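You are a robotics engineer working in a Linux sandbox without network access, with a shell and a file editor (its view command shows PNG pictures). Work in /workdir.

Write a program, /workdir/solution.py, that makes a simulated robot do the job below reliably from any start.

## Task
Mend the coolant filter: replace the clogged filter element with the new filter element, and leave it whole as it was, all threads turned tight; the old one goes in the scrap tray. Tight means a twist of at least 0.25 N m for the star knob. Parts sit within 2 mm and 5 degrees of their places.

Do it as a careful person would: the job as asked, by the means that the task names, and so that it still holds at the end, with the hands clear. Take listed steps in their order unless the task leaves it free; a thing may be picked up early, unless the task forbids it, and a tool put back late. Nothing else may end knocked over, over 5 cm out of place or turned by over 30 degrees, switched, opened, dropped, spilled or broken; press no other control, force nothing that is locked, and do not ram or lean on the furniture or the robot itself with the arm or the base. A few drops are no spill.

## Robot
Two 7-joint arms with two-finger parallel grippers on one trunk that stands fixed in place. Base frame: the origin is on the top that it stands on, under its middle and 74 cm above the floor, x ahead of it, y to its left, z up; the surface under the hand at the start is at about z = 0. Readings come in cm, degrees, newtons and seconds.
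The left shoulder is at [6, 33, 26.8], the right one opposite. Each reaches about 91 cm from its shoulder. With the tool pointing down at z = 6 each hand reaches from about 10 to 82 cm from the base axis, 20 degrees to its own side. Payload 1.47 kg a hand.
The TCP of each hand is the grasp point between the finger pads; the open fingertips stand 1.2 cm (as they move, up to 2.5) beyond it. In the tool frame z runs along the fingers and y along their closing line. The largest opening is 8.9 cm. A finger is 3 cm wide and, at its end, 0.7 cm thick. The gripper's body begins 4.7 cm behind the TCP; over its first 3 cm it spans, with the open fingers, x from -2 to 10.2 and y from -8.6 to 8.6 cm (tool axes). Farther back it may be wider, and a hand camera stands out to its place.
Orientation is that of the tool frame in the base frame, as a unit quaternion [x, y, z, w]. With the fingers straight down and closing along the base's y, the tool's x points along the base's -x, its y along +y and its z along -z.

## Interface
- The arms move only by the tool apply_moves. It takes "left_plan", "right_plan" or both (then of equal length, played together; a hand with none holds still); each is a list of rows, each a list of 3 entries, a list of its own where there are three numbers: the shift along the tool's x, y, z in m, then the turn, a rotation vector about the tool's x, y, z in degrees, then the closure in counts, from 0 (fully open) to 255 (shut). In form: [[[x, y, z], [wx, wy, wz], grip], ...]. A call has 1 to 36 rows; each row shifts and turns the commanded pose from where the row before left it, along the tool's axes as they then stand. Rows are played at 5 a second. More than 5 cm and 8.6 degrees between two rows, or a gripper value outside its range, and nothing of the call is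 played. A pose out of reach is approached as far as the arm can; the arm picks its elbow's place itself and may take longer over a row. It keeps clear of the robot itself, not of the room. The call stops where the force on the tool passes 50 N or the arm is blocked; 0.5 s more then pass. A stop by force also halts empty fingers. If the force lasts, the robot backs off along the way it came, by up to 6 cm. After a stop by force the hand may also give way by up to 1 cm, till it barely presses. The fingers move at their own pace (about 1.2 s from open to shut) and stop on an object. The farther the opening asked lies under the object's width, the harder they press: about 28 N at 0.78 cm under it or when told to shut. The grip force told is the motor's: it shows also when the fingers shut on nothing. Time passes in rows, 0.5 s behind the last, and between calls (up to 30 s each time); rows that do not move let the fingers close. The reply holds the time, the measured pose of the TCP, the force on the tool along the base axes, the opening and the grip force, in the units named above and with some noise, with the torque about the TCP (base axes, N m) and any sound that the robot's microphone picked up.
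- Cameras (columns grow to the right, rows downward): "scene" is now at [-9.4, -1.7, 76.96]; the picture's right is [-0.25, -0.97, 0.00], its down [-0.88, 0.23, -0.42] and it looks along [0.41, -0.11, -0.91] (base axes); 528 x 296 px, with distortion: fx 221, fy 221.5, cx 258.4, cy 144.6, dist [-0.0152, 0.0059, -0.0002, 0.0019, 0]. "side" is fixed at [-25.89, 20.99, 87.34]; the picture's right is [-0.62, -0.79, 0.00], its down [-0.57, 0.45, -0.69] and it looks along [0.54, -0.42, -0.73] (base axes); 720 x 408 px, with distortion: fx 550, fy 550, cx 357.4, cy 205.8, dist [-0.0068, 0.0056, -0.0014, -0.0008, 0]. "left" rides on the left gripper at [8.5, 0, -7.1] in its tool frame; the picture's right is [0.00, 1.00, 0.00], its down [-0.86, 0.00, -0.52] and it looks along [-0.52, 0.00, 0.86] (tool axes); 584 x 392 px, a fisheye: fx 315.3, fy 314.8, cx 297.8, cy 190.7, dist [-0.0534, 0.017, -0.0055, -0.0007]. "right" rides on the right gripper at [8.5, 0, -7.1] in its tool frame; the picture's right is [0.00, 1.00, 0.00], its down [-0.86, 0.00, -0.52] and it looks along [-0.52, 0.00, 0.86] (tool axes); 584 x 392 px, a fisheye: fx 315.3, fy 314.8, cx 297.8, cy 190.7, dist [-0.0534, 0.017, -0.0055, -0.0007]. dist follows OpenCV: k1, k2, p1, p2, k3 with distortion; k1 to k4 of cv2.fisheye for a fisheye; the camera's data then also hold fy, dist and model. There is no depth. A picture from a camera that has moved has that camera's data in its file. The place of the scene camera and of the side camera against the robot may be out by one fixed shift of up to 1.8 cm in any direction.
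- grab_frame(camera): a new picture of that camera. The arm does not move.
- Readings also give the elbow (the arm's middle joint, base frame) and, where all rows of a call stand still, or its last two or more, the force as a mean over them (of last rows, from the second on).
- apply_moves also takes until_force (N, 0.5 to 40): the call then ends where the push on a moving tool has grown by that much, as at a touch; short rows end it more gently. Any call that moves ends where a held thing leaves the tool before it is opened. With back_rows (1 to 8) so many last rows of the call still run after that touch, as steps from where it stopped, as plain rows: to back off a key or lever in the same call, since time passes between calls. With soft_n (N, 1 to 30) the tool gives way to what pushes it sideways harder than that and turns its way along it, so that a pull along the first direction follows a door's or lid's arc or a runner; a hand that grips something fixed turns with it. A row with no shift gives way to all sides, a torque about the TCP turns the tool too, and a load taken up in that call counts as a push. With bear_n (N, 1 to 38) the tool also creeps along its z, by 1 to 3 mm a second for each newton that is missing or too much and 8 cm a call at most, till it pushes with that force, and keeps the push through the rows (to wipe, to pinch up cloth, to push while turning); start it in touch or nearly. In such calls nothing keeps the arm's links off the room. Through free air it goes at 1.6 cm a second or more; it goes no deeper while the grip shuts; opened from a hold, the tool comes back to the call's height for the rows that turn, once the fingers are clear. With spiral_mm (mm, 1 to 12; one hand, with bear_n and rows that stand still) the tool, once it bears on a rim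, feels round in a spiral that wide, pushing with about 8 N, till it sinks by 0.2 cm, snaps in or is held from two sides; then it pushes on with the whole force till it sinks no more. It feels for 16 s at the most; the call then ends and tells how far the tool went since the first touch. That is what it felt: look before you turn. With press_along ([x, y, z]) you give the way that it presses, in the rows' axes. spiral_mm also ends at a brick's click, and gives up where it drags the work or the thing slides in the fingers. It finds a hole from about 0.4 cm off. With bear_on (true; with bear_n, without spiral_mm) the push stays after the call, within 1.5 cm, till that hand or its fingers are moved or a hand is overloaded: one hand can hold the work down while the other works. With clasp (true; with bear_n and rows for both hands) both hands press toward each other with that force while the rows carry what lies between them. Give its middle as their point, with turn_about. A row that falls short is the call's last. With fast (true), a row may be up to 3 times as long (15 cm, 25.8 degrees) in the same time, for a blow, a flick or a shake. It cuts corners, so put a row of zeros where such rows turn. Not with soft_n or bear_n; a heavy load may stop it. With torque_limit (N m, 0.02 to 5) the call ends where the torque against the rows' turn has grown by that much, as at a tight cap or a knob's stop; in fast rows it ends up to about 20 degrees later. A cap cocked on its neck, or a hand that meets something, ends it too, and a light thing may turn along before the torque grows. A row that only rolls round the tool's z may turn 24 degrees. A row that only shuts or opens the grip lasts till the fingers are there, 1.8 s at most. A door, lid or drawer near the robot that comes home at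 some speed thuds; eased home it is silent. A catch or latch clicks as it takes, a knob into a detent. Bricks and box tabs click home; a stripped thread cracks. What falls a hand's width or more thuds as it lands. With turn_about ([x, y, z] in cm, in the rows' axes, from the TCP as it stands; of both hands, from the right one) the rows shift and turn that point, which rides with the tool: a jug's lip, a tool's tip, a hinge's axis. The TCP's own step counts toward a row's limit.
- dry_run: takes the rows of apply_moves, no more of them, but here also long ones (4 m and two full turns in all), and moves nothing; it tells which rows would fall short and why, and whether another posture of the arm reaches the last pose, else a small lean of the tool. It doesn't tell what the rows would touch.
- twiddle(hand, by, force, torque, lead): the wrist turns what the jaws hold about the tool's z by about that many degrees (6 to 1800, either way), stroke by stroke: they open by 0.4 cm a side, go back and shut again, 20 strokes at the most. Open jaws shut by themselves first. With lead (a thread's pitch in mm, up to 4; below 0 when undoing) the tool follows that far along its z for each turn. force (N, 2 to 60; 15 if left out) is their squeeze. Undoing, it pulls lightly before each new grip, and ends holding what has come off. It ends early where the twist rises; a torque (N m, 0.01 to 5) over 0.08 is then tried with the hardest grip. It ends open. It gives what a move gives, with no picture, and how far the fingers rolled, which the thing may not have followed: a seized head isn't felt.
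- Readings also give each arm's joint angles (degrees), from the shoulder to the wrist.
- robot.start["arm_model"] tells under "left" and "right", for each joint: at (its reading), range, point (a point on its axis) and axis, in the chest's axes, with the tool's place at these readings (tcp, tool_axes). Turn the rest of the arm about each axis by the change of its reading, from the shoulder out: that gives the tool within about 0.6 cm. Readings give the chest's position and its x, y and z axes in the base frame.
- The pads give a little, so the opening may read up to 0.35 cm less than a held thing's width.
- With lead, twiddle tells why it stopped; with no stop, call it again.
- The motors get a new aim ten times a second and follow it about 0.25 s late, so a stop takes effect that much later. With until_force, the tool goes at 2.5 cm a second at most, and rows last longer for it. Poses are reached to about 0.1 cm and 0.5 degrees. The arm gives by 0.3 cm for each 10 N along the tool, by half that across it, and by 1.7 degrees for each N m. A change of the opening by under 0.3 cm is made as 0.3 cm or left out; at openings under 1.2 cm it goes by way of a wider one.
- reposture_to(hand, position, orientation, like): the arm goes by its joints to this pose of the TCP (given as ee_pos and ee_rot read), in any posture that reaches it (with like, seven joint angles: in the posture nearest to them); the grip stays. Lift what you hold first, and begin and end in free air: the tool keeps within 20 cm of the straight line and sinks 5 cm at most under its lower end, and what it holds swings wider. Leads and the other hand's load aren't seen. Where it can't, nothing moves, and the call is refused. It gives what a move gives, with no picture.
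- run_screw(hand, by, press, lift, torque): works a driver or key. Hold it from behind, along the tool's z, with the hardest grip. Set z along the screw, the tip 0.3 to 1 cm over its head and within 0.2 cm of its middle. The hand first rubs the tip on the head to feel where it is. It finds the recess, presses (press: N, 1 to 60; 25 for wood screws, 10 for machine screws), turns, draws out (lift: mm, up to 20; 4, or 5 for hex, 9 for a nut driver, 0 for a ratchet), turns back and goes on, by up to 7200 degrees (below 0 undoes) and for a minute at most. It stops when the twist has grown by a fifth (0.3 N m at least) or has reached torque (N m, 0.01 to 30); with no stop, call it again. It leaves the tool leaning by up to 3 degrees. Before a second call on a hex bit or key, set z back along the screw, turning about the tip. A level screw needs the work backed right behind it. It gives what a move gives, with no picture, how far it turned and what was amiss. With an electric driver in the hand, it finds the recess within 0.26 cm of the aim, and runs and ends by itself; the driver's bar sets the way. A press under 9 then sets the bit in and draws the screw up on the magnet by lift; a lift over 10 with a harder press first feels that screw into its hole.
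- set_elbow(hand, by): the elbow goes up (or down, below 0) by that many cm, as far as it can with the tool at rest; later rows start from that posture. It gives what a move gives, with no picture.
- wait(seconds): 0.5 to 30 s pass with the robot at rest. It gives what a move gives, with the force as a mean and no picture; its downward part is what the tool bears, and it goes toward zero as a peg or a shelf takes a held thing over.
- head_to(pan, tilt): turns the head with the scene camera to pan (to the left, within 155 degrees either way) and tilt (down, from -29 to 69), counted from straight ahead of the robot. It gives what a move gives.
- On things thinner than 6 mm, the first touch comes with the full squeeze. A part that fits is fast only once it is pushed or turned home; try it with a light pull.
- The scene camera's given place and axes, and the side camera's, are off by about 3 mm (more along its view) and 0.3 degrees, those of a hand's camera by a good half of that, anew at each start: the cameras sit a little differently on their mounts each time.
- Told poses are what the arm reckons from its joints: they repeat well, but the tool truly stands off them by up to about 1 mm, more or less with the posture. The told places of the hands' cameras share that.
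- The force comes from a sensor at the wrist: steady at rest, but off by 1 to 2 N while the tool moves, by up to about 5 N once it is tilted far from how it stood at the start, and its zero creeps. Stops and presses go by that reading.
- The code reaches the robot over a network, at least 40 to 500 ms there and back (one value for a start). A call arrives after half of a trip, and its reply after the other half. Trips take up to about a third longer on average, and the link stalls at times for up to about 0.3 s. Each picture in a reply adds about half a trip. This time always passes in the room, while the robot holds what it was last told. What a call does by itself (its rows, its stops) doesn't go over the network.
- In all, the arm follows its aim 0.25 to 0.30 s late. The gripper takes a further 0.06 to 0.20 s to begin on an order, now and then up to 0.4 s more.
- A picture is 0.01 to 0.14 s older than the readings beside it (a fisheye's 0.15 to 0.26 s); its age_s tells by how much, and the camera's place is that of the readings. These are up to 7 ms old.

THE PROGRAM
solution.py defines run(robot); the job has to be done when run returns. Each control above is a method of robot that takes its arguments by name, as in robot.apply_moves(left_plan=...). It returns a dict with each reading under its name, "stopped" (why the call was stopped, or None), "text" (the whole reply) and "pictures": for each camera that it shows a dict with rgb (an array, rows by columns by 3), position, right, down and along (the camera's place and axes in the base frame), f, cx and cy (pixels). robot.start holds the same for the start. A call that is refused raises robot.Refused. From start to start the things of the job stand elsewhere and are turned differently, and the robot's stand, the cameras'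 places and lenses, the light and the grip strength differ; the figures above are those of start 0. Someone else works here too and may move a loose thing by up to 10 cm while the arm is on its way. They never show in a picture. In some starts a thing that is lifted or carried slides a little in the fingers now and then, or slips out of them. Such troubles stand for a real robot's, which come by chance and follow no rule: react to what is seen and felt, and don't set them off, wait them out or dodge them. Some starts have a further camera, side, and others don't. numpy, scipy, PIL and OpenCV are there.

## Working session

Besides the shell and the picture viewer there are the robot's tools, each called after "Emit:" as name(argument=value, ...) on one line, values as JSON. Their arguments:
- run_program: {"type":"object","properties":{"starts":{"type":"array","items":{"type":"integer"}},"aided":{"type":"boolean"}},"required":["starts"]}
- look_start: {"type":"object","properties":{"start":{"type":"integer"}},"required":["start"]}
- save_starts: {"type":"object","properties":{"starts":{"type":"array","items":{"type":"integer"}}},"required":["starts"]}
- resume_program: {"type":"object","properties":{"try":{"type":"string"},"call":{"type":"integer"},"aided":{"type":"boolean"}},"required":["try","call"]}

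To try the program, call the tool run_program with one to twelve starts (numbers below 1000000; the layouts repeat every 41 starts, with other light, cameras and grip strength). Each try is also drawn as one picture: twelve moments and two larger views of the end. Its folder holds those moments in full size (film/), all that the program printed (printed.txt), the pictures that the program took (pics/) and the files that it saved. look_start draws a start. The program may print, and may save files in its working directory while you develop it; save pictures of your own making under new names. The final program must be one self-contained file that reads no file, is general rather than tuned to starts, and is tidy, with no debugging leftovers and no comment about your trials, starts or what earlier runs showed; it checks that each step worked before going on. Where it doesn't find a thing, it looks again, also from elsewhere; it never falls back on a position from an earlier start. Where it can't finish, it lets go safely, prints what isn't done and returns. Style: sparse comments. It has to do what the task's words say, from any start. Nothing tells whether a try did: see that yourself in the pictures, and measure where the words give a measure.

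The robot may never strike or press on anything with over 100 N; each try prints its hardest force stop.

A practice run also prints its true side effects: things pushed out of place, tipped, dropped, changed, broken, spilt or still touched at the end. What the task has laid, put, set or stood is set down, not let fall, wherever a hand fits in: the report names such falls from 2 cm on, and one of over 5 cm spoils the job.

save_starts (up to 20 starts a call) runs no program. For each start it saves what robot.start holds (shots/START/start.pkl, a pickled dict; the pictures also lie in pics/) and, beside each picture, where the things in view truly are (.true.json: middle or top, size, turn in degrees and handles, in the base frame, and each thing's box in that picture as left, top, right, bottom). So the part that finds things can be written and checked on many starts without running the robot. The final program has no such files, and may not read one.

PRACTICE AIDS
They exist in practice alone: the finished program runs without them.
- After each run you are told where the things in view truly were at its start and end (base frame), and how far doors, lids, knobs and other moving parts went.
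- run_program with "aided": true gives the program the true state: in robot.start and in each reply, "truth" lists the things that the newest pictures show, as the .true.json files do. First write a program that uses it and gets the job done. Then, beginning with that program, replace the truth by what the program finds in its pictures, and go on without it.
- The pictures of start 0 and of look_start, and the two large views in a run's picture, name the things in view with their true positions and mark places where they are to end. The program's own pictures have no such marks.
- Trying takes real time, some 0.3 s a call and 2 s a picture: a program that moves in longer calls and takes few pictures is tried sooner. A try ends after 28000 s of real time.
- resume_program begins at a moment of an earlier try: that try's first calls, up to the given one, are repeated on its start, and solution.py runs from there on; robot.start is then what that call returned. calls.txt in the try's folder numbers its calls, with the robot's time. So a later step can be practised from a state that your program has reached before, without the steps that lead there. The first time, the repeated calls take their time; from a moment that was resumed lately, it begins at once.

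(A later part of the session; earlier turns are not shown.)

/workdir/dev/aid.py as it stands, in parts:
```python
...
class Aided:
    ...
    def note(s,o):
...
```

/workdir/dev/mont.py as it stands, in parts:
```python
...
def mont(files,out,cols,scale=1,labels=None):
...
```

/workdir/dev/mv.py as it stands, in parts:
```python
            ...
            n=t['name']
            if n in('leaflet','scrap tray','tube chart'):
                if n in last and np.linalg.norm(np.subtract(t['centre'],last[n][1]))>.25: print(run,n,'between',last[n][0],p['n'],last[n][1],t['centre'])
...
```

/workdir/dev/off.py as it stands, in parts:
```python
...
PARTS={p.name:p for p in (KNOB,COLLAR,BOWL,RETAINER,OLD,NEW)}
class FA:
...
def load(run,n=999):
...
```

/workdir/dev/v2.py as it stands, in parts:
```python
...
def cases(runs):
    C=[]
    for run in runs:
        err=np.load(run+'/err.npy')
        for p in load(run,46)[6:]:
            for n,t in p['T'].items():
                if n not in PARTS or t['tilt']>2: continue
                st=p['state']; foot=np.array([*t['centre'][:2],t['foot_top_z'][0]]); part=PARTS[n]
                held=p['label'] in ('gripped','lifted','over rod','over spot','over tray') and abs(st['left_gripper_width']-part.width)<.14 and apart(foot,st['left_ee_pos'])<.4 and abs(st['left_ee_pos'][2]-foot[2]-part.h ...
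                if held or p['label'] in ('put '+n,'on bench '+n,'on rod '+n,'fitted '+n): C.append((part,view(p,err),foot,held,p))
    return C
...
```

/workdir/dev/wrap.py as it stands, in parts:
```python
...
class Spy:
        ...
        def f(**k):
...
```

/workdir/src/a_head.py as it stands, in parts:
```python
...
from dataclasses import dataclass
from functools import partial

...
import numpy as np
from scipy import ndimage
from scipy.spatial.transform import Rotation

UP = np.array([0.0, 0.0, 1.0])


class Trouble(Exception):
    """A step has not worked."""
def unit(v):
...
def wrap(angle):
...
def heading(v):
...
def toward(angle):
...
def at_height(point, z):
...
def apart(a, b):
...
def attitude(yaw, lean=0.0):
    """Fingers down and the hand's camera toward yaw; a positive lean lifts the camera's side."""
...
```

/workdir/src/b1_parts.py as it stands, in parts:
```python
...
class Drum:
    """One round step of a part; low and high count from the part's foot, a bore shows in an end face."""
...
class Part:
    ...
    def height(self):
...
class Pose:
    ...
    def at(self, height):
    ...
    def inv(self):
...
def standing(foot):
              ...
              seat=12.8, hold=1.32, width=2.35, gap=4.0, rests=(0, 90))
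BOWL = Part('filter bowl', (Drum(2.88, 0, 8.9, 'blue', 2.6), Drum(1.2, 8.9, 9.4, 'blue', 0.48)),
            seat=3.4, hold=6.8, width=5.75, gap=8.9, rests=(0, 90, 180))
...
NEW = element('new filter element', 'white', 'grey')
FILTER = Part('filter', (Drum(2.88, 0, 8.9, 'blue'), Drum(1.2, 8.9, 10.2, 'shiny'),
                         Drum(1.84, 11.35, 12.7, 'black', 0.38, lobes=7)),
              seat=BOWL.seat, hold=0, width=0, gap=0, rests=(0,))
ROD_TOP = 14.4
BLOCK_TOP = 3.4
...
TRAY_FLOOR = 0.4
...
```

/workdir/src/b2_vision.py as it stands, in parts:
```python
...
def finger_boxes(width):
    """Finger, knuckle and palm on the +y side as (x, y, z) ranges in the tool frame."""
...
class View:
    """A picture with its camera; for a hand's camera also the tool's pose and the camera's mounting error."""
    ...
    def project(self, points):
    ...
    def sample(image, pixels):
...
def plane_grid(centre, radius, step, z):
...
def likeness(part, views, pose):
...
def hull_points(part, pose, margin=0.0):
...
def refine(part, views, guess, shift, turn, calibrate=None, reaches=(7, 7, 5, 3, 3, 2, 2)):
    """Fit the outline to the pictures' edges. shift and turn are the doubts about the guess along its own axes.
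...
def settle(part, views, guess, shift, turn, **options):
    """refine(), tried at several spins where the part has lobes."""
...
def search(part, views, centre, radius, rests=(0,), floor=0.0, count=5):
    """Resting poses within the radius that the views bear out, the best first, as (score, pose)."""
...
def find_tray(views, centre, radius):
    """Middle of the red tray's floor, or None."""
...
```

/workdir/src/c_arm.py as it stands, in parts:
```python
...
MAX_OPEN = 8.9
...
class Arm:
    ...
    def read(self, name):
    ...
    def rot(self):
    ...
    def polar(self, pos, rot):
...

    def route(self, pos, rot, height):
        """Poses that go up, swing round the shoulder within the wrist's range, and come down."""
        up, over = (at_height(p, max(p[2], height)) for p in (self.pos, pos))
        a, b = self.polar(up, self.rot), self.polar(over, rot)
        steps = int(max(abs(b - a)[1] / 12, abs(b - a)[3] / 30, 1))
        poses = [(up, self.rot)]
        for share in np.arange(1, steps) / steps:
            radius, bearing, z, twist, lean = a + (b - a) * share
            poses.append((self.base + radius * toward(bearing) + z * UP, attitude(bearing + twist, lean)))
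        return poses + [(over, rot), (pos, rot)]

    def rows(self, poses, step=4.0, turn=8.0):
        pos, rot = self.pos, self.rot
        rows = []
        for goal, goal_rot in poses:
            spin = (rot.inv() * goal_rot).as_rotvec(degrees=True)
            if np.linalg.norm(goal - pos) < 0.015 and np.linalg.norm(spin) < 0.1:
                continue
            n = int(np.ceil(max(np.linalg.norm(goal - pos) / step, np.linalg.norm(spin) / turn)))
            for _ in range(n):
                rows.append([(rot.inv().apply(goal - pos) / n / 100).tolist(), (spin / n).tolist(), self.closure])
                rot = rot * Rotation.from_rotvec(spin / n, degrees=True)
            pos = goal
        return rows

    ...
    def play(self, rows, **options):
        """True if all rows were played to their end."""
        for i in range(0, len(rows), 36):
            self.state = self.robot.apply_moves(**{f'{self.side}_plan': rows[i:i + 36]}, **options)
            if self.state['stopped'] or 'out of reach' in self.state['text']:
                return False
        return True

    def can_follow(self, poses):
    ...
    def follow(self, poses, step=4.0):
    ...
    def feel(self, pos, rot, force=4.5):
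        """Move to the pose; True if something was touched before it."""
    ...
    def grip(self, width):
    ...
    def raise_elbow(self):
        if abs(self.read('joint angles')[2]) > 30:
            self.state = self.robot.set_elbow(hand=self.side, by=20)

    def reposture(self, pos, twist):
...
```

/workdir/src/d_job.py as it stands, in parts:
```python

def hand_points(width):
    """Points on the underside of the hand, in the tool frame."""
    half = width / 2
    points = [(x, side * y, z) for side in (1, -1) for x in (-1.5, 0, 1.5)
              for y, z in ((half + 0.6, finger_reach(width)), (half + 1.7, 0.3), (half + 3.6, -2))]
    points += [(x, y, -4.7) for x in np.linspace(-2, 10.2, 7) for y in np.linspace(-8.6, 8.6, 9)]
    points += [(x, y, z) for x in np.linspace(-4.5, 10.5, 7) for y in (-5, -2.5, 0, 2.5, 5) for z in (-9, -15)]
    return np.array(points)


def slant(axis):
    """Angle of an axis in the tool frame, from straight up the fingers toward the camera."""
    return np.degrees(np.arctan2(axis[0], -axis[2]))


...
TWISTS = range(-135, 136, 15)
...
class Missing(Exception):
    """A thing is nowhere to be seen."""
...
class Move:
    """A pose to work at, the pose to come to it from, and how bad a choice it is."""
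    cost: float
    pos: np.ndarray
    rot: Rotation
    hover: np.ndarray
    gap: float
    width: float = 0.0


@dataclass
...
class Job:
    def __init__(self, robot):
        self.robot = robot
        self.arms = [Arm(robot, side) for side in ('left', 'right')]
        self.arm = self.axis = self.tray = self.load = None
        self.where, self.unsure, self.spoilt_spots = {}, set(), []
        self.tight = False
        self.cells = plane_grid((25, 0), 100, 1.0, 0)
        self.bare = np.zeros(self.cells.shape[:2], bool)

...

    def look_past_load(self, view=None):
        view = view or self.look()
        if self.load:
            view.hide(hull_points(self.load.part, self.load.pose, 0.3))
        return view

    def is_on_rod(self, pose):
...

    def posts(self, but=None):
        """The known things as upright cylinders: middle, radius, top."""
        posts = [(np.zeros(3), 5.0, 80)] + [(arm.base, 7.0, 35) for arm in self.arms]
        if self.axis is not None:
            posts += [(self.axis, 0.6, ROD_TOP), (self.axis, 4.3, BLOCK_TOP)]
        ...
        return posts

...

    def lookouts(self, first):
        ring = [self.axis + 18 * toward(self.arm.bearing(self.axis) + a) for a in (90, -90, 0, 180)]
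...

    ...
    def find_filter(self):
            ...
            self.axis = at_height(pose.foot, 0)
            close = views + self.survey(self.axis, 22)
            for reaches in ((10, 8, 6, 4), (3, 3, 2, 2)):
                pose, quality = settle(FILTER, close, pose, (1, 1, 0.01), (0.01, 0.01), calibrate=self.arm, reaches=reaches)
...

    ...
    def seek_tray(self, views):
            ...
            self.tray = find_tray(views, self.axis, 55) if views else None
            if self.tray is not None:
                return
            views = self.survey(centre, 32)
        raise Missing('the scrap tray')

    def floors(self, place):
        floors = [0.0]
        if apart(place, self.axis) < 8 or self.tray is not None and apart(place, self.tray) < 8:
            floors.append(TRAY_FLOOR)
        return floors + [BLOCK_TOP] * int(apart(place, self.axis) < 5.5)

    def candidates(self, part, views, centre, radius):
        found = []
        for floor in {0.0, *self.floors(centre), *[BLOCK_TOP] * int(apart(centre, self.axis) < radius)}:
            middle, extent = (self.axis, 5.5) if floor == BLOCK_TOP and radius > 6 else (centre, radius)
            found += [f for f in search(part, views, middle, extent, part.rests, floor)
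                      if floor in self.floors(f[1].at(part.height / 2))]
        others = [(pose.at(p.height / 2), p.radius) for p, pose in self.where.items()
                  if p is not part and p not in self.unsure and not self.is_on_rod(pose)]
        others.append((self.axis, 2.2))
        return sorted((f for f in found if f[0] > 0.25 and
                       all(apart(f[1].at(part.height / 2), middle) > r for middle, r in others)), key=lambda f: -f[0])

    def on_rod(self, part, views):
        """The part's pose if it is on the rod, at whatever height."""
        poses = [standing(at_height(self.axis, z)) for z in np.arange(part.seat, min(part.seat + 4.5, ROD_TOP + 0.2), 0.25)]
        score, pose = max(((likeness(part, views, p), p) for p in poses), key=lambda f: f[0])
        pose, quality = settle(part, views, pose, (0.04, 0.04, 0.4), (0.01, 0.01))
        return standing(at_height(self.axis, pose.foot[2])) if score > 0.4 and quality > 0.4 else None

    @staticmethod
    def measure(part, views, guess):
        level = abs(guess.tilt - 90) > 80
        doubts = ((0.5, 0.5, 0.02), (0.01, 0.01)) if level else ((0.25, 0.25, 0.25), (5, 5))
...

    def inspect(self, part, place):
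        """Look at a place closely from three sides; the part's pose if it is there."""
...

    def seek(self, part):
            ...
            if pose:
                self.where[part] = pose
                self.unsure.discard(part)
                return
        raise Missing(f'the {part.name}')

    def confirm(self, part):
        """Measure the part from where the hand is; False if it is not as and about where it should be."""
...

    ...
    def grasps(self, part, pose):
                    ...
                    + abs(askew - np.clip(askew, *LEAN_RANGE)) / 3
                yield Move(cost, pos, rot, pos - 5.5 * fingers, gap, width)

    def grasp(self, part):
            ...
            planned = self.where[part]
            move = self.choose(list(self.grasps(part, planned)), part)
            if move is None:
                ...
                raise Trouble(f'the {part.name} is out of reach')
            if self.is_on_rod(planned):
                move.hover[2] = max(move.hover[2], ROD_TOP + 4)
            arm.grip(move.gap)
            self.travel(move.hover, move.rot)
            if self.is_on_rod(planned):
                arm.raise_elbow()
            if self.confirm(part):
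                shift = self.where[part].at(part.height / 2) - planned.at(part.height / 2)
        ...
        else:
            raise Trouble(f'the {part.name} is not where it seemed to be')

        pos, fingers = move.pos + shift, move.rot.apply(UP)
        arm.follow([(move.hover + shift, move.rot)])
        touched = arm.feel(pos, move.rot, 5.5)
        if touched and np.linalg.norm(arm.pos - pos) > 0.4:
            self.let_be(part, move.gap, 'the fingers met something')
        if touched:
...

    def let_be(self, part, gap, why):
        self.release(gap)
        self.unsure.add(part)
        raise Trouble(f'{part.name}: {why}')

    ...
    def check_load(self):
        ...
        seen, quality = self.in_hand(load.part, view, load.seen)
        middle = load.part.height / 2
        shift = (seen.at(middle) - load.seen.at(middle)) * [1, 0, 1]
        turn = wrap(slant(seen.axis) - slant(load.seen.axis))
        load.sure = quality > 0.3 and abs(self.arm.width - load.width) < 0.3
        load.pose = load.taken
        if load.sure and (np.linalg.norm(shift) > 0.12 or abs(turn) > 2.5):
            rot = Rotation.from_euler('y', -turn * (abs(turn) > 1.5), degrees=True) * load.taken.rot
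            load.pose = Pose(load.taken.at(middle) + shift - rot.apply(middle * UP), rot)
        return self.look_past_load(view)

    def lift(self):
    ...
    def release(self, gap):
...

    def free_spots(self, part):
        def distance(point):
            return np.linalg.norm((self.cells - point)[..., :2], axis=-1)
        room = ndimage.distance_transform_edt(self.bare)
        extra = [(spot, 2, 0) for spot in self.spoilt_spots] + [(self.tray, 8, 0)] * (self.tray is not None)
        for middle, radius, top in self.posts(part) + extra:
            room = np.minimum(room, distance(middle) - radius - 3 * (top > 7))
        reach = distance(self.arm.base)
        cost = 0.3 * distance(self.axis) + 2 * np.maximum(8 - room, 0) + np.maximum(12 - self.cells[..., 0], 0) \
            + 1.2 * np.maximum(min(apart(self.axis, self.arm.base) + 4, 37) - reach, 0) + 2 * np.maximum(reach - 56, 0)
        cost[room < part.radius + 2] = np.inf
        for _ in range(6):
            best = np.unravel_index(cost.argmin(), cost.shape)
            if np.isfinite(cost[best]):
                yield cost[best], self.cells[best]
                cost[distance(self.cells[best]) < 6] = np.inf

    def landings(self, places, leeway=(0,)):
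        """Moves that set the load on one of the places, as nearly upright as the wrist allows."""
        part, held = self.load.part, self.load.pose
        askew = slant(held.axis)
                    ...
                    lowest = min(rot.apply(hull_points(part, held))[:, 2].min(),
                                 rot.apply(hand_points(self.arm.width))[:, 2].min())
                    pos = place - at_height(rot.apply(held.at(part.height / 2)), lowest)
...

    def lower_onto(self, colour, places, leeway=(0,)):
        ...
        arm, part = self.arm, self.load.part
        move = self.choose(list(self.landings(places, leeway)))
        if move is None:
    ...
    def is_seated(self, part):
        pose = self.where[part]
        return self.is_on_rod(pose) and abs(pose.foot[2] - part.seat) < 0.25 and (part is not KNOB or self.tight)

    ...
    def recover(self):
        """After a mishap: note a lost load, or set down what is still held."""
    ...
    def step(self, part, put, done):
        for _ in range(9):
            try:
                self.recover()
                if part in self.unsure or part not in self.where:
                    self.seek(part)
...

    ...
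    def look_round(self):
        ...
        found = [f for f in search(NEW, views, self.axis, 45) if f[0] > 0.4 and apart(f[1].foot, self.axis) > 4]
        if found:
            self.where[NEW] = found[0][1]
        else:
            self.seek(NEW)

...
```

```bash
cd /workdir; cat > dev/hs.py <<'E'
from off import *
import pickle
ims=[]
for s,side in ((0,'left'),(2,'left'),(31,'left'),(5,'left'),(14,'right'),(18,'right')):
    d=pickle.load(open(f'shots/{s}/start.pkl','rb')); v=View(d['pictures']['side']); a=FA(d,None,side)
    c=v.project((a.pos+a.rot.apply([2,0,-12]))[None])[0]; k=2.2; M=np.array([[k,0,250-k*c[0]],[0,k,250-k*c[1]]])
    im=cv2.warpAffine(v.rgb.astype(np.uint8)[...,::-1],M,(500,500),flags=cv2.INTER_CUBIC)
    for q in v.project(a.pos+a.rot.apply(hand_points(8.9))): cv2.circle(im,tuple(int(round(x)) for x in M@[*q,1]),1,(0,0,255),-1)
    ims.append(im)
mont(ims,'v/a.png',3,1.0)
E
python3 dev/hs.py; grep -B1 set_e runs/014_start2/log.txt runs/014_start14/log.txt | cut -c1-220 | head -8
```

```text
runs/014_start2/log.txt-34 travel<grasp<take<one apply l  t 60.8 [29.59, 49.44, 22.17] F [-0.12, 0.14, -0.2] Tz 0.0 w 5.4 0.0 J [6, -45, -34, 149, -25, 72, -105] 
runs/014_start2/log.txt:35 raise_elbow<grasp<take<one set_e l {'by': 20} t 62.4 [29.59, 49.44, 22.13] F [0.0, 0.0, -0.2] Tz 0.0 w 5.4 0.1 J [-23, -37, -10, 150, -7, 67, -122] left hand out of reach, approached as far as 
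--
runs/014_start2/log.txt-447 withdraw apply l  t 821.9 [71.46, 38.3, 30.05] F [0.0, 0.2, 0.6] Tz 0.01 w 8.88 0.1 J [149, -64, -85, 44, -76, 109, -34] stops so far: 6, the hardest at 62 N
runs/014_start2/log.txt:# END real 1499 {'apply_moves': 1031, 'reposture_to': 11, 'dry_run': 123, 'grab_frame': 262, 'set_elbow': 3, 'wait': 2} cpu 68
--
runs/014_start14/log.txt-290 travel<fit<one apply l  t 456.6 [14.11, -0.62, 18.71] F [-0.61, 0.33, -0.31] Tz 0.01 w 3.88 27.2 J [36, -27, 38, 145, 19, 59, 138] 
runs/014_start14/log.txt:291 raise_elbow<fit<one set_e l {'by': 20} t 457.6 [14.15, -0.63, 18.72] F [-0.6, 0.1, -0.1] Tz 0.0 w 3.88 26.5 J [45, -25, 30, 145, 14, 58, 142] left hand out of reach, approached as far as the 
```

View /workdir/v/a.png

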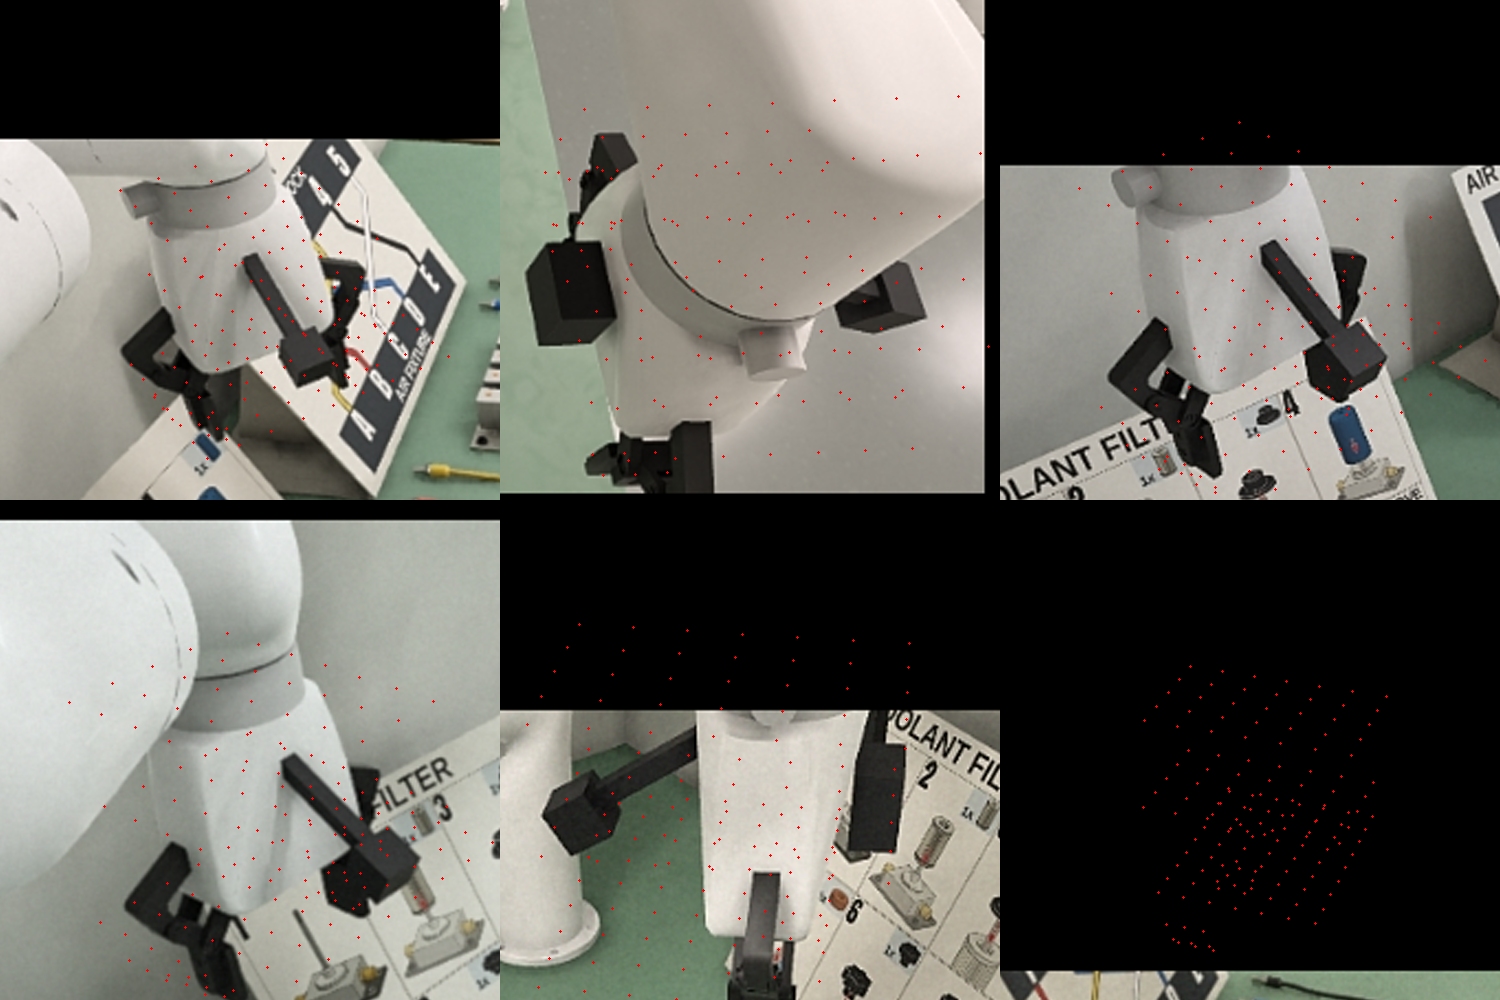

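```bash
cd /workdir; cp -r src src_014; python3 - <<'E'
def sub(f,a,b):
    s=open(f).read(); assert s.count(a)==1,(f,a,s.count(a)); open(f,'w').write(s.replace(a,b))
def cut(f,a,b,new):
    s=open(f).read(); assert s.count(a)==1,(a,s.count(a)); i=s.index(a); j=s.index(b,i); open(f,'w').write(s[:i]+new+s[j:])
J='src/d_job.py'; A='src/c_arm.py'
s=open('src/b1_parts.py').read().replace('Drum(2.88, 0, 8.9','Drum(2.89, 0, 9.0').replace('Drum(1.2, 8.9,','Drum(1.2, 9.0,'); open('src/b1_parts.py','w').write(s)
sub('src/a_head.py','from functools import partial','from functools import lru_cache, partial')
sub('src/a_head.py','from scipy import ndimage\n','')
cut(A,'    def route(self','    def rows(self','''    def route(self, pos, rot, height, twist_phase=(0, 1)):
        """Poses that go up, swing round the shoulder and come down; the wrist turns in that phase of the swing."""
        up, over = (at_height(p, max(p[2], height)) for p in (self.pos, pos))
        a, b = self.polar(up, self.rot), self.polar(over, rot)
        swings, twists = int(abs(b - a)[1] / 10 + abs(b - a)[0] / 10) + 1, int(abs(b - a)[3] / 30) + 1
        if twist_phase[0] == twist_phase[1]:
            shares = [(twist_phase[0], t) for t in np.linspace(0, 1, twists + 1)]
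            shares = sorted(shares + [(s, float(s > twist_phase[0])) for s in np.linspace(0, 1, swings + 1) if s != twist_phase[0]])
        else:
            shares = [(s, s) for s in np.linspace(0, 1, max(swings, twists) + 1)]
        poses = [(up, self.rot)]
        for swing, turn in shares[1:-1]:
            radius, bearing, z, twist, lean = a + (b - a) * [swing, swing, swing, turn, swing]
            poses.append((self.base + radius * toward(bearing) + z * UP, attitude(bearing + twist, lean)))
        return poses + [(over, rot), (pos, rot)]

''')
cut(A,'    def route(self','    def rows(self','''    def route(self, pos, rot, height, twist='during'):
        """Poses that go up, swing round the shoulder and come down; the wrist turns before, during or after the swing."""
        up, over = (at_height(p, max(p[2], height)) for p in (self.pos, pos))
        a, b = self.polar(up, self.rot), self.polar(over, rot)
        twisting = np.arange(5) == 3
        corner = {'before': np.where(twisting, b, a), 'during': a, 'after': np.where(twisting, a, b)}[twist]
        poses = [(up, self.rot)]
        for start, end in ((a, corner), (corner, b)):
            steps = int(np.ceil(np.max(abs(end - start) / [10, 12, 20, 30, 30])))
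            for radius, bearing, z, turn, lean in np.linspace(start, end, steps + 1)[1:]:
                poses.append((self.base + radius * toward(bearing) + z * UP, attitude(bearing + turn, lean)))
        return poses[:-1] + [(over, rot), (pos, rot)]

''')
sub(A,'''            if self.state['stopped'] or 'out of reach' in self.state['text']:
                return False
''','''            if 'left the tool' in (self.state['stopped'] or ''):
                self.state = self.robot.wait(seconds=2)
                return False
            if self.state['stopped'] or 'out of reach' in self.state['text']:
                return False
''')
sub(A,'''        if abs(self.read('joint angles')[2]) > 30:
''','''        if abs((self.read('elbow') - self.base) @ toward(self.bearing(self.pos) + 90)) > 12:
''')
cut(J,'def hand_points(width):','def slant(axis):','''@lru_cache(maxsize=None)
def hand_points(width):
    """Points that fill the hand and the wrist, in the tool frame."""
    boxes = finger_boxes(width) + (((-3, 3), (0, 5.5), (-17, -7.7)), ((-4, 4), (0, 4), (-33, -17)),
                                   ((6.7, 10.2), (0, 1.8), (-9.5, -4.8)), ((3, 7), (0, 0), (-14, -9.5)),
                                   ((-6, -3), (0, 2.5), (-16, -9)))
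    grids = [np.meshgrid(*(np.linspace(a, b, int(np.ceil((b - a) / (2.1 if box[2][0] > -10 else 4))) + 1) for a, b in box))
             for box in boxes]
    points = np.vstack([np.stack(grid, -1).reshape(-1, 3) for grid in grids])
    return np.vstack([points, points * [1, -1, 1]])


class Space:
    """Where nothing stands: a point is free if a camera has seen the bench through it or under it."""
    LEVELS = np.array([0, 3.5, 7, 11, 16, 22])
    TALLEST = 28

    def __init__(self):
        self.cells = plane_grid((25, 0), 100, 1.0, 0)
        self.free = np.zeros((len(self.LEVELS),) + self.cells.shape[:2], bool)
        self.free[1:] = (self.cells[..., 0] < 12) & (abs(self.cells[..., 1]) < 42)      # the robot's own place
        self.room = None

    def distance(self, point):
        return np.linalg.norm((self.cells - point)[..., :2], axis=-1)

    def add_view(self, view):
        bench = cv2.erode(view.maps['bench'] * view.clear, np.ones((3, 3)))
        distance = self.distance(view.eye)
        for k, z in enumerate(self.LEVELS):
            self.free[k:] |= (distance < 2 * (view.eye[2] - z)) & (view.sample(bench, view.project(self.cells + z * UP)) > 0.7)
        self.room = None

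    def exempt(self, middle, radius, level):
        """Leave out a thing that is known."""
        self.free[level:] |= self.distance(middle) < radius
        self.room = None

    def clearance(self):
        """For each level the distance from each cell to the nearest thing, below zero inside it."""
        if self.room is None:
            def edge(mask):
                return cv2.distanceTransform(mask.astype(np.uint8), cv2.DIST_L2, 5)
            wholes = [cv2.morphologyEx(free.astype(np.uint8), cv2.MORPH_CLOSE, np.ones((2, 2))) > 0 for free in self.free]
            self.room = np.array([edge(free) - edge(~free) for free in wholes])
        return self.room

    def clash(self, points):
        i, j = np.clip(np.round(points - self.cells[0, 0]).astype(int), 0, len(self.cells) - 1).T[:2]
        level = np.maximum(np.searchsorted(self.LEVELS, points[:, 2] - 0.5) - 1, 0)
        depth = np.maximum(np.where(level, 1.5, 0.5) - self.clearance()[level, i, j], 0)
        weight = np.where(points[:, 2] > self.TALLEST, 0.02, np.array([0.5, 0.8, 1.5, 2, 2, 2])[level])
        return np.max(weight * depth) + 0.01 * np.sum(weight * depth)


''')
sub(J,'''    width: float = 0.0
''','''    width: float = 0.0
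    way: list = None
''')
cut(J,"        self.where, self.unsure, self.spoilt_spots = {}, set(), []","    def look_past_load",'''        self.where, self.unsure = {}, set()
        self.spoilt_spots, self.spoilt_moves = [], []
        self.space = Space()
        self.tight = False

    # ---- what stands where

    def look(self):
        side = self.arm.side
        view = View(self.robot.grab_frame(camera=side)['pictures'][side], self.arm)
        self.space.add_view(view)
        return view

''')
cut(J,"    def posts(self, but=None):","    def lookouts(self",'''    def note(self, part, pose):
        self.where[part] = pose
        self.unsure.discard(part)
        middle = pose.at(part.height / 2)
        if self.floors(middle) == [0.0]:
            self.space.exempt(middle, part.radius + 1, 0)

    def posts(self, but=None):
        """The filter and the known parts as upright cylinders: middle, radius, top."""
        posts = [(self.axis, 0.6, ROD_TOP), (self.axis, 4.3, BLOCK_TOP)]
        for part, pose in self.where.items():
            if part is not but and not (self.load and self.load.part is part):
                for end in (part.radius, part.height - part.radius) if part.tall and pose.tilt > 30 else (part.height / 2,):
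                    posts.append((pose.at(end), part.radius, hull_points(part, pose)[:, 2].max()))
        return posts

    def robot_posts(self):
        return [(np.zeros(3), 5.0, 80)] + [(arm.base, 6.0, 35) for arm in self.arms]

    def clash(self, poses, gap, but=None):
        """How badly the hand would meet things at these poses; the robot keeps clear of itself anyway."""
        points = np.vstack([pos + rot.apply(hand_points(round(gap, 1))) for pos, rot in poses])

        def depth(middle, radius, top):
            inside = radius + 1 - np.linalg.norm((points - middle)[:, :2], axis=1)
            return max(np.minimum(inside, top + 1 - points[:, 2]).max(), 0)

        return self.space.clash(points) + 30 * max(-points[:, 2].min(), 0) \\
            + sum(5 * depth(*post) ** 2 for post in self.posts(but)) + sum(0.4 * depth(*post) for post in self.robot_posts())

    def ways(self, pos, rot):
        """Routes to the pose, the clearest first."""
        arm, hang = self.arm, 2.6
        if apart(pos, arm.pos) < 1.5 and (rot * arm.rot.inv()).magnitude() < 0.1:
            return [[(pos, rot)]]
        if self.load:
            hull = hull_points(self.load.part, self.load.pose)
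            askew = abs(slant(self.load.pose.axis)) > 10
            hang = max(hang, np.linalg.norm(hull, axis=1).max() if askew else hull[:, 2].max())
        heights = max(top for _, _, top in self.posts()) + 1 + hang, Space.TALLEST + hang
        ways = [arm.route(pos, rot, height, twist) for height in heights for twist in ('during', 'before', 'after')]
        costs = [self.clash(way[:-1], arm.width) + 0.4 * i for i, way in enumerate(ways)]
        return [ways[i] for i in np.argsort(costs)]

    def travel(self, pos, rot):
        self.arm.raise_elbow()
        way = next(filter(self.arm.can_follow, self.ways(pos, rot)), None)
        if way is None:
            raise Trouble('the arm finds no way')
        self.arm.follow(way)

    def choose(self, moves, but=None, tries=40, limit=np.inf):
        """The best of the moves that the arm can make, or None."""
        self.arm.raise_elbow()
        for move in moves:
            move.cost += self.clash([(move.pos, move.rot), (move.hover, move.rot)], move.gap, but)
            move.cost += 6 * sum(move.is_like(other) for other in self.spoilt_moves)
        for _ in range(tries):
            move = min(moves, key=lambda m: m.cost, default=None)
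            if move is None or move.cost >= limit:
                return None
            move.way = self.ways(move.hover, move.rot)[0]
            if self.arm.can_follow(move.way + [(move.pos, move.rot)]):
                return move
            for other in moves:
                other.cost += 0.5 * move.is_like(other)
            move.cost = np.inf
        return None

    def survey(self, centre, height, twists=(-120, 0, 120)):
        """Views all round from above a place, or from as near it as the arm works well."""
        arm, views = self.arm, []
        reach = apart(self.axis, arm.base)
        centre = arm.base + np.clip(apart(centre, arm.base), min(reach, 38), max(reach, 56)) * toward(arm.bearing(centre))
        places = [at_height(centre + share * (self.axis - centre), height) for share in (0, 0.4, 1)]
        for twist in sorted(twists, key=lambda t: t * -np.sign(arm.twist + 0.01)):
            moves = [Move(apart(p, centre) / 4, p, attitude(arm.bearing(p) + twist), p, arm.width) for p in places]
            move = self.choose(moves)
            if move:
                arm.follow(move.way)
                views.append(self.look_past_load())
        return views

''')
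sub(J,'''    way: list = None
''','''    way: list = None

    def is_like(self, other):
        return np.linalg.norm(self.pos - other.pos) < 2 and (self.rot * other.rot.inv()).magnitude() < 0.4
''')
sub(J,'''            close = views + self.survey(self.axis, 22)
''','''            self.space.exempt(self.axis, 8.5, 1)
            close = views + self.survey(self.axis, 22)
''')
sub(J,'''            if self.tray is not None:
                return
''','''            if self.tray is not None:
                return self.space.exempt(self.tray, 9, 1)
''')
cut(J,"    def floors(self, place):","    @staticmethod\n    def measure",'''    def floors(self, place):
        """Heights of what a thing may lie on there."""
        on_tray = self.tray is not None and apart(place, self.tray) < 8
        return [0.0] + [TRAY_FLOOR] * int(on_tray or apart(place, self.axis) < 8) + [BLOCK_TOP] * int(apart(place, self.axis) < 5.5)

    def candidates(self, part, views, centre, radius):
        found = []
        for floor in {*self.floors(centre), *[BLOCK_TOP] * int(apart(centre, self.axis) < radius)} - {BLOCK_TOP * part.tall} | {0.0}:
            middle, extent = (self.axis, 5.5) if floor == BLOCK_TOP and radius > 6 else (centre, radius)
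            found += [f for f in search(part, views, middle, extent, part.rests, floor, 8)
                      if floor in self.floors(f[1].at(part.height / 2))]
        others = [(pose.at(p.height / 2), p.radius) for p, pose in self.where.items()
                  if p is not part and p not in self.unsure and not self.is_on_rod(pose)]
        others += [(self.axis, 3 + part.radius if part.tall else 2.2)] + [post[:2] for post in self.robot_posts()]
        return sorted((f for f in found if f[0] > 0.25 and
                       all(apart(f[1].at(part.height / 2), middle) > r for middle, r in others)), key=lambda f: -f[0])

    def on_rod(self, part, views):
        """The part's pose if it is on the rod, at whatever height."""
        poses = [standing(at_height(self.axis, z)) for z in np.arange(part.seat, min(part.seat + 4.5, ROD_TOP + 0.2), 0.25)]
        score, guess = max(((likeness(part, views, p), p) for p in poses), key=lambda f: f[0])
        for play, tilt in ((0.04, 0.01), (0.25, 3)):
            pose, quality = settle(part, views, guess, (play, play, 0.4), (tilt, tilt))
            if score > 0.4 and quality > 0.4:
                return standing(at_height(self.axis, pose.foot[2] if pose.foot[2] > part.seat + 0.35 else part.seat))
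        return None

''')
cut(J,"    def inspect(self, part, place):","    def confirm(self, part):",'''    def inspect(self, part, place, far_views):
        """Look at a place closely from up to three sides; the part's pose if it is there."""
        views, yaws = [], []
        for _ in range(3):
            moves = []
            for twist in TWISTS[::2]:
                yaw = self.arm.bearing(place) + twist
                if all(abs(wrap(yaw - other)) > 75 for other in yaws):
                    for away in (-5, 1, 7, 13):
                        pos = at_height(place + away * toward(yaw), 20)
                        cost = abs(away - 0.7 * part.height) / 4 + abs(twist - self.arm.twist) / 200 - abs(twist) / 150
                        moves.append(Move(cost, pos, attitude(yaw), pos, self.arm.width))
            move = self.choose(moves, tries=6, limit=3.5)
            if move is None:
                break
            self.arm.follow(move.way)
            views.append(self.look())
            yaws.append(heading(move.rot.apply([1, 0, 0])))
        views += far_views * (len(views) < 2)
        fits = [self.measure(part, views, pose) for _, pose in self.candidates(part, views, place, 4)[:5]]
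        score, pose = max(fits, key=lambda f: f[0], default=(0, None))
        return pose if score else None

    def seek(self, part):
        """Look for a part, first where it was last, then all over the bench."""
        self.arm.grip(MAX_OPEN)
        last = self.where[part].at(part.height / 2) if part in self.where else self.axis
        tried = []
        for centre in self.lookouts(last):
            views = self.survey(centre, 30)
            pose = self.on_rod(part, views) if views and apart(centre, self.axis) < 12 else None
            found = [(score, guess.at(part.height / 2)) for score, guess in self.candidates(part, views, centre, 45)]
            places = []
            for _, place in sorted(found, key=lambda f: apart(f[1], last) / 150 - f[0]):
                if all(apart(place, other) > 3 for other in tried + places):
                    places.append(place)
            for place in places[:2]:
                if pose is None:
                    tried.append(place)
                    pose = self.inspect(part, place, views)
            if pose:
                return self.note(part, pose)
        raise Missing(f'the {part.name}')

''')
sub(J,'''            self.where[part] = pose
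            self.unsure.discard(part)
        return pose is not None''','''            self.note(part, pose)
        return pose is not None''')
cut(J,"            move = self.choose(list(self.grasps(part, planned)), part)","        else:\n            raise Trouble(f'the {part.name} is not where",'''            moves = list(self.grasps(part, planned))
            arm.grip(moves[0].gap)
            move = self.choose(moves, part, limit=100)
            if move is None:
                self.unsure.add(part)
                raise Trouble(f'the {part.name} is out of reach')
            arm.grip(move.gap)
            arm.follow(move.way)
            if self.confirm(part):
                shift = self.where[part].at(part.height / 2) - planned.at(part.height / 2)
                if np.linalg.norm(shift) < 0.8:
                    break
''')
sub(J,'''            moves = list(self.grasps(part, planned))
            arm.grip(moves[0].gap)
            move = self.choose(moves, part, limit=100)
''','''            move = self.choose(list(self.grasps(part, planned)), part, limit=100)
''')
sub(J,'''                yield Move(cost, pos, rot, pos - 5.5 * fingers, gap, width)
''','''                hover = pos - 5.5 * fingers
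                hover[2] = max(hover[2], (ROD_TOP + 4) * self.is_on_rod(pose))
                yield Move(cost, pos, rot, hover, gap, width)
''')
sub(J,'''        arm.follow([(move.hover + shift, move.rot)])
        touched = arm.feel(pos, move.rot, 5.5)
        if touched and np.linalg.norm(arm.pos - pos) > 0.4:
''','''        if self.is_on_rod(planned):
            arm.raise_elbow()
        arm.follow([(move.hover + shift, move.rot)])
        touched = arm.feel(pos, move.rot, 5.5)
        if touched and np.linalg.norm(arm.pos - pos) > 0.4:
            self.spoilt_moves.append(move)
''')
sub(J,'''        self.release(gap)
        self.unsure.add(part)
''','''        self.release(gap)
        self.confirm(part)
''')
cut(J,"        middle = load.part.height / 2\n","        return self.look_past_load(view)",'''        middle = load.part.height / 2
        shift = (seen.at(middle) - load.seen.at(middle)) * [1, 0, 1]
        sight = unit(seen.at(middle) - (view.tool.inv() * standing(view.eye)).foot)
        turn = wrap(slant(seen.axis) - slant(load.seen.axis))
        load.sure = quality > 0.3 and abs(self.arm.width - load.width) < 0.3
        load.pose = load.taken
        if load.sure and (np.linalg.norm(shift - 0.7 * (shift @ sight) * sight) > 0.22 or abs(turn) > 4):
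            rot = Rotation.from_euler('y', -turn * (abs(turn) > 2), degrees=True) * load.taken.rot
            load.pose = Pose(load.taken.at(middle) + shift - rot.apply(middle * UP), rot)
''')
cut(J,"    def free_spots(self, part):","    def landings(self",'''    def free_spots(self, part):
        cells, distance = self.space.cells, self.space.distance
        room, wide_room = self.space.clearance()[[0, 3]]
        extra = [(spot, 2, 0) for spot in self.spoilt_spots] + [(self.tray, 8, 0)]
        for middle, radius, top in self.posts(part) + self.robot_posts() + extra:
            room = np.minimum(room, distance(middle) - radius - 3 * (top > 7))
        reach = distance(self.arm.base)
        cost = 0.3 * distance(self.axis) + 2 * np.maximum(7 - room, 0) + 0.5 * np.maximum(14 - wide_room, 0) \\
            + np.maximum(12 - cells[..., 0], 0) + 2 * np.maximum(reach - 56, 0) \\
            + 1.2 * np.maximum(min(apart(self.axis, self.arm.base) + 4, 36) - reach, 0)
        if part.tall and part is not NEW:
            cost += 0.8 * np.maximum(20 - distance(self.where[NEW].foot), 0)
        cost[room < part.radius + 2] = np.inf
        for _ in range(6):
            best = np.unravel_index(cost.argmin(), cost.shape)
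            if np.isfinite(cost[best]):
                yield cost[best], cells[best]
                cost[distance(cells[best]) < 6] = np.inf

''')
sub(J,"rot.apply(hand_points(self.arm.width))","rot.apply(hand_points(round(self.arm.width, 1)))")
sub(J,"        self.travel(move.hover, move.rot)\n        planned = self.load.pose","        arm.follow(move.way)\n        planned = self.load.pose")
sub(J,"        move = self.choose(list(self.landings(places, leeway)))","        move = self.choose(list(self.landings(places, leeway)), limit=200)")
sub(J,"return self.is_on_rod(pose) and abs(pose.foot[2] - part.seat) < 0.25 and","return self.is_on_rod(pose) and pose.foot[2] == part.seat and")
sub(J,'''            self.load = None
            self.arm.state = self.robot.wait(seconds=2)
''','''            self.load = None
''')
sub(J,'''        for _ in range(9):
            try:
                self.recover()
''','''        for attempt in range(9):
            try:
                if attempt % 3 == 2:
                    self.arm.reposture(at_height(self.axis, 38), 0)
                self.recover()
''')
sub(J,'''        if found:
            self.where[NEW] = found[0][1]
''','''        if found:
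            self.note(NEW, found[0][1])
''')
E
cat > dev/v8.py <<'E'
from off import *
import pickle
ims=[]
for run in sys.argv[1:]:
    run='runs/'+run; P=load(run); ax=np.array(P[0]['T']['filter bowl']['centre']); V=[view(p) for p in P[:6]]; a=FA(P[0]['state'],np.zeros(6))
    pose=standing(at_height(ax,3.4))
    for reaches in ((10,8,6,4),(3,3,2,2)): pose,q=settle(FILTER,V,pose,(1,1,.01),(.01,.01),calibrate=a,reaches=reaches)
    pose,q=refine(FILTER,V,pose,(1,1,.01),(.01,.01,15),a,(3,2,2)); axis=at_height(pose.foot,0); out=[]
    for p in P:
        if p['label'].startswith('look<confirm') and apart(p['state']['left_ee_pos'],axis)<1:
            on=[n for n,t in p['T'].items() if n in PARTS and apart(t['centre'],axis)<1]
            if on:
                n=max(on,key=lambda n:PARTS[n].seat if n!=BOWL.name else 12); part=PARTS[n]; po,q=settle(part,[view(p,a.camera_error)],standing(at_height(axis,part.seat)),(.04,.04,.4),(.01,.01)); out.append(f'{n.split()[-1][:4]} {po.foot[2]-part.seat:.2f}/{q:.1f}')
    print(run,' '.join(out))
    S=Space(); t=time.time()
    for v in V: S.add_view(v)
    S.exempt(axis,8.5,1); S.exempt(find_tray(V[:3],axis,55),9,1); print(time.time()-t)
    H=(S.clearance()<0).sum(0); im=cv2.applyColorMap((H*42).astype(np.uint8),cv2.COLORMAP_JET)[::-1,::-1]; im=cv2.resize(im,None,fx=4,fy=4,interpolation=cv2.INTER_NEAREST)
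    T={}
    for p in P[:6]: T.update(p['T'])
    for n,t in T.items():
        if n in('leaflet','tube chart','filter bowl','scrap tray',NEW.name): c=(int((100-t['centre'][1])*4+2),int((125-t['centre'][0])*4+2)); cv2.circle(im,c,4,(255,255,255),-1); cv2.putText(im,n[:4],c,0,.5,(255,255,255))
    ims.append(im[130:630,80:730])
mont(ims,'v/a.png',2,1.0)
E
python3 dev/v8.py 014_start0 014_start2 014_start5 014_start14
```

```text
runs/014_start0 knob 0.05/0.7 coll 0.06/0.9 bowl 0.24/0.8 reta 0.07/0.7 elem 0.02/0.7
0.5774111747741699
runs/014_start2 knob 0.11/0.7 coll 0.04/1.0 bowl 0.18/0.8 reta 0.12/0.8 elem 0.02/0.8 elem 0.07/0.8 reta 0.01/0.9 bowl 0.18/0.8 bowl 0.17/0.8
0.8709397315979004
runs/014_start5 knob -0.03/0.8 coll -0.01/1.0 bowl 0.17/0.8 reta 0.05/0.8 elem -0.01/0.8 elem 0.00/0.7 reta -0.05/0.8 bowl 0.18/0.8 bowl 0.18/0.8 bowl 0.16/0.9 coll -0.00/1.0 knob -0.02/0.8
0.7122740745544434
runs/014_start14 knob 0.05/0.7 coll 0.07/1.0 bowl 0.18/0.9 reta 0.10/0.7 elem 0.05/0.7 elem 0.10/0.6 reta 0.12/0.8 bowl 0.17/0.9 bowl 0.18/0.9 bowl 0.12/0.9 coll 0.17/1.0 knob 0.04/0.7
0.7061209678649902
```

View /workdir/v/a.png

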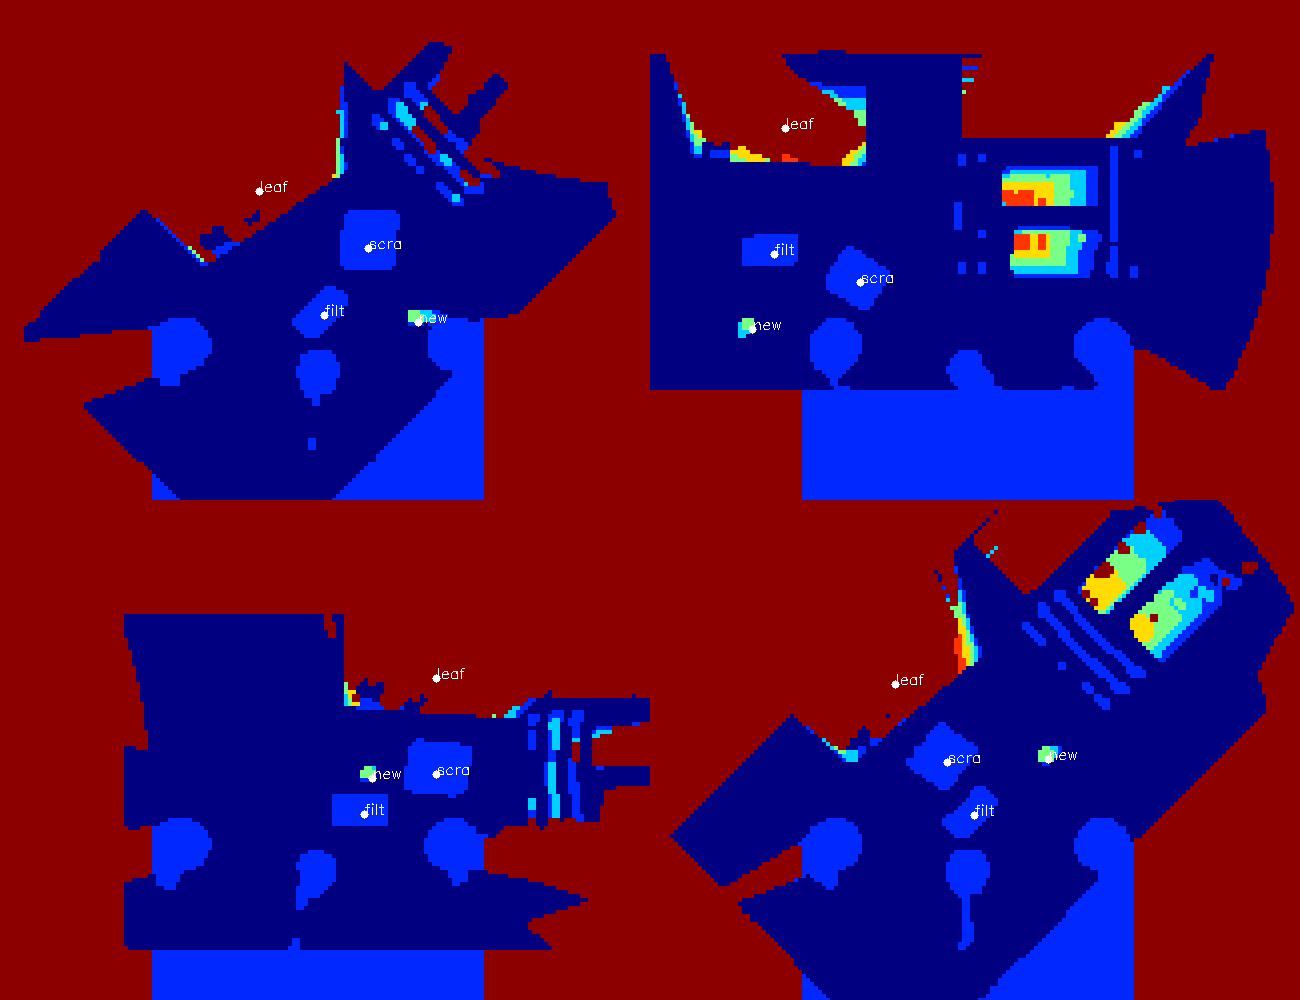

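```bash
cd /workdir; sed -i "s/Drum(2.89, 0, 9.0/Drum(2.9, 0, 9.1/; s/Drum(1.2, 9.0,/Drum(1.2, 9.1,/" src/b1_parts.py; sed -i 's/    for v in V: S.add_view(v)/    for p in P[:38]: S.add_view(view(p,a.camera_error))/' dev/v8.py; python3 dev/v8.py 014_start0 014_start2 014_start5 014_start14
```

```text
runs/014_start0 knob 0.06/0.7 coll 0.07/0.8 bowl 0.13/0.8 reta 0.08/0.7 elem 0.04/0.6
7.39774227142334
runs/014_start2 knob 0.09/0.6 coll 0.07/1.0 bowl 0.10/0.8 reta 0.15/0.8 elem 0.06/0.8 elem 0.11/0.8 reta 0.05/0.9 bowl 0.11/0.8 bowl 0.08/0.8
6.793586492538452
runs/014_start5 knob -0.02/0.8 coll 0.01/1.0 bowl 0.07/0.9 reta 0.06/0.8 elem 0.02/0.8 elem 0.02/0.7 reta -0.03/0.8 bowl 0.08/0.9 bowl 0.08/0.9 bowl 0.06/0.9 coll 0.01/1.0 knob -0.01/0.8
6.935902118682861
runs/014_start14 knob 0.07/0.7 coll 0.08/1.0 bowl 0.09/0.9 reta 0.12/0.7 elem 0.07/0.7 elem 0.11/0.6 reta 0.14/0.8 bowl 0.07/0.9 bowl 0.08/0.9 bowl 0.03/0.9 coll 0.19/1.0 knob 0.08/0.7
6.50617527961731
```

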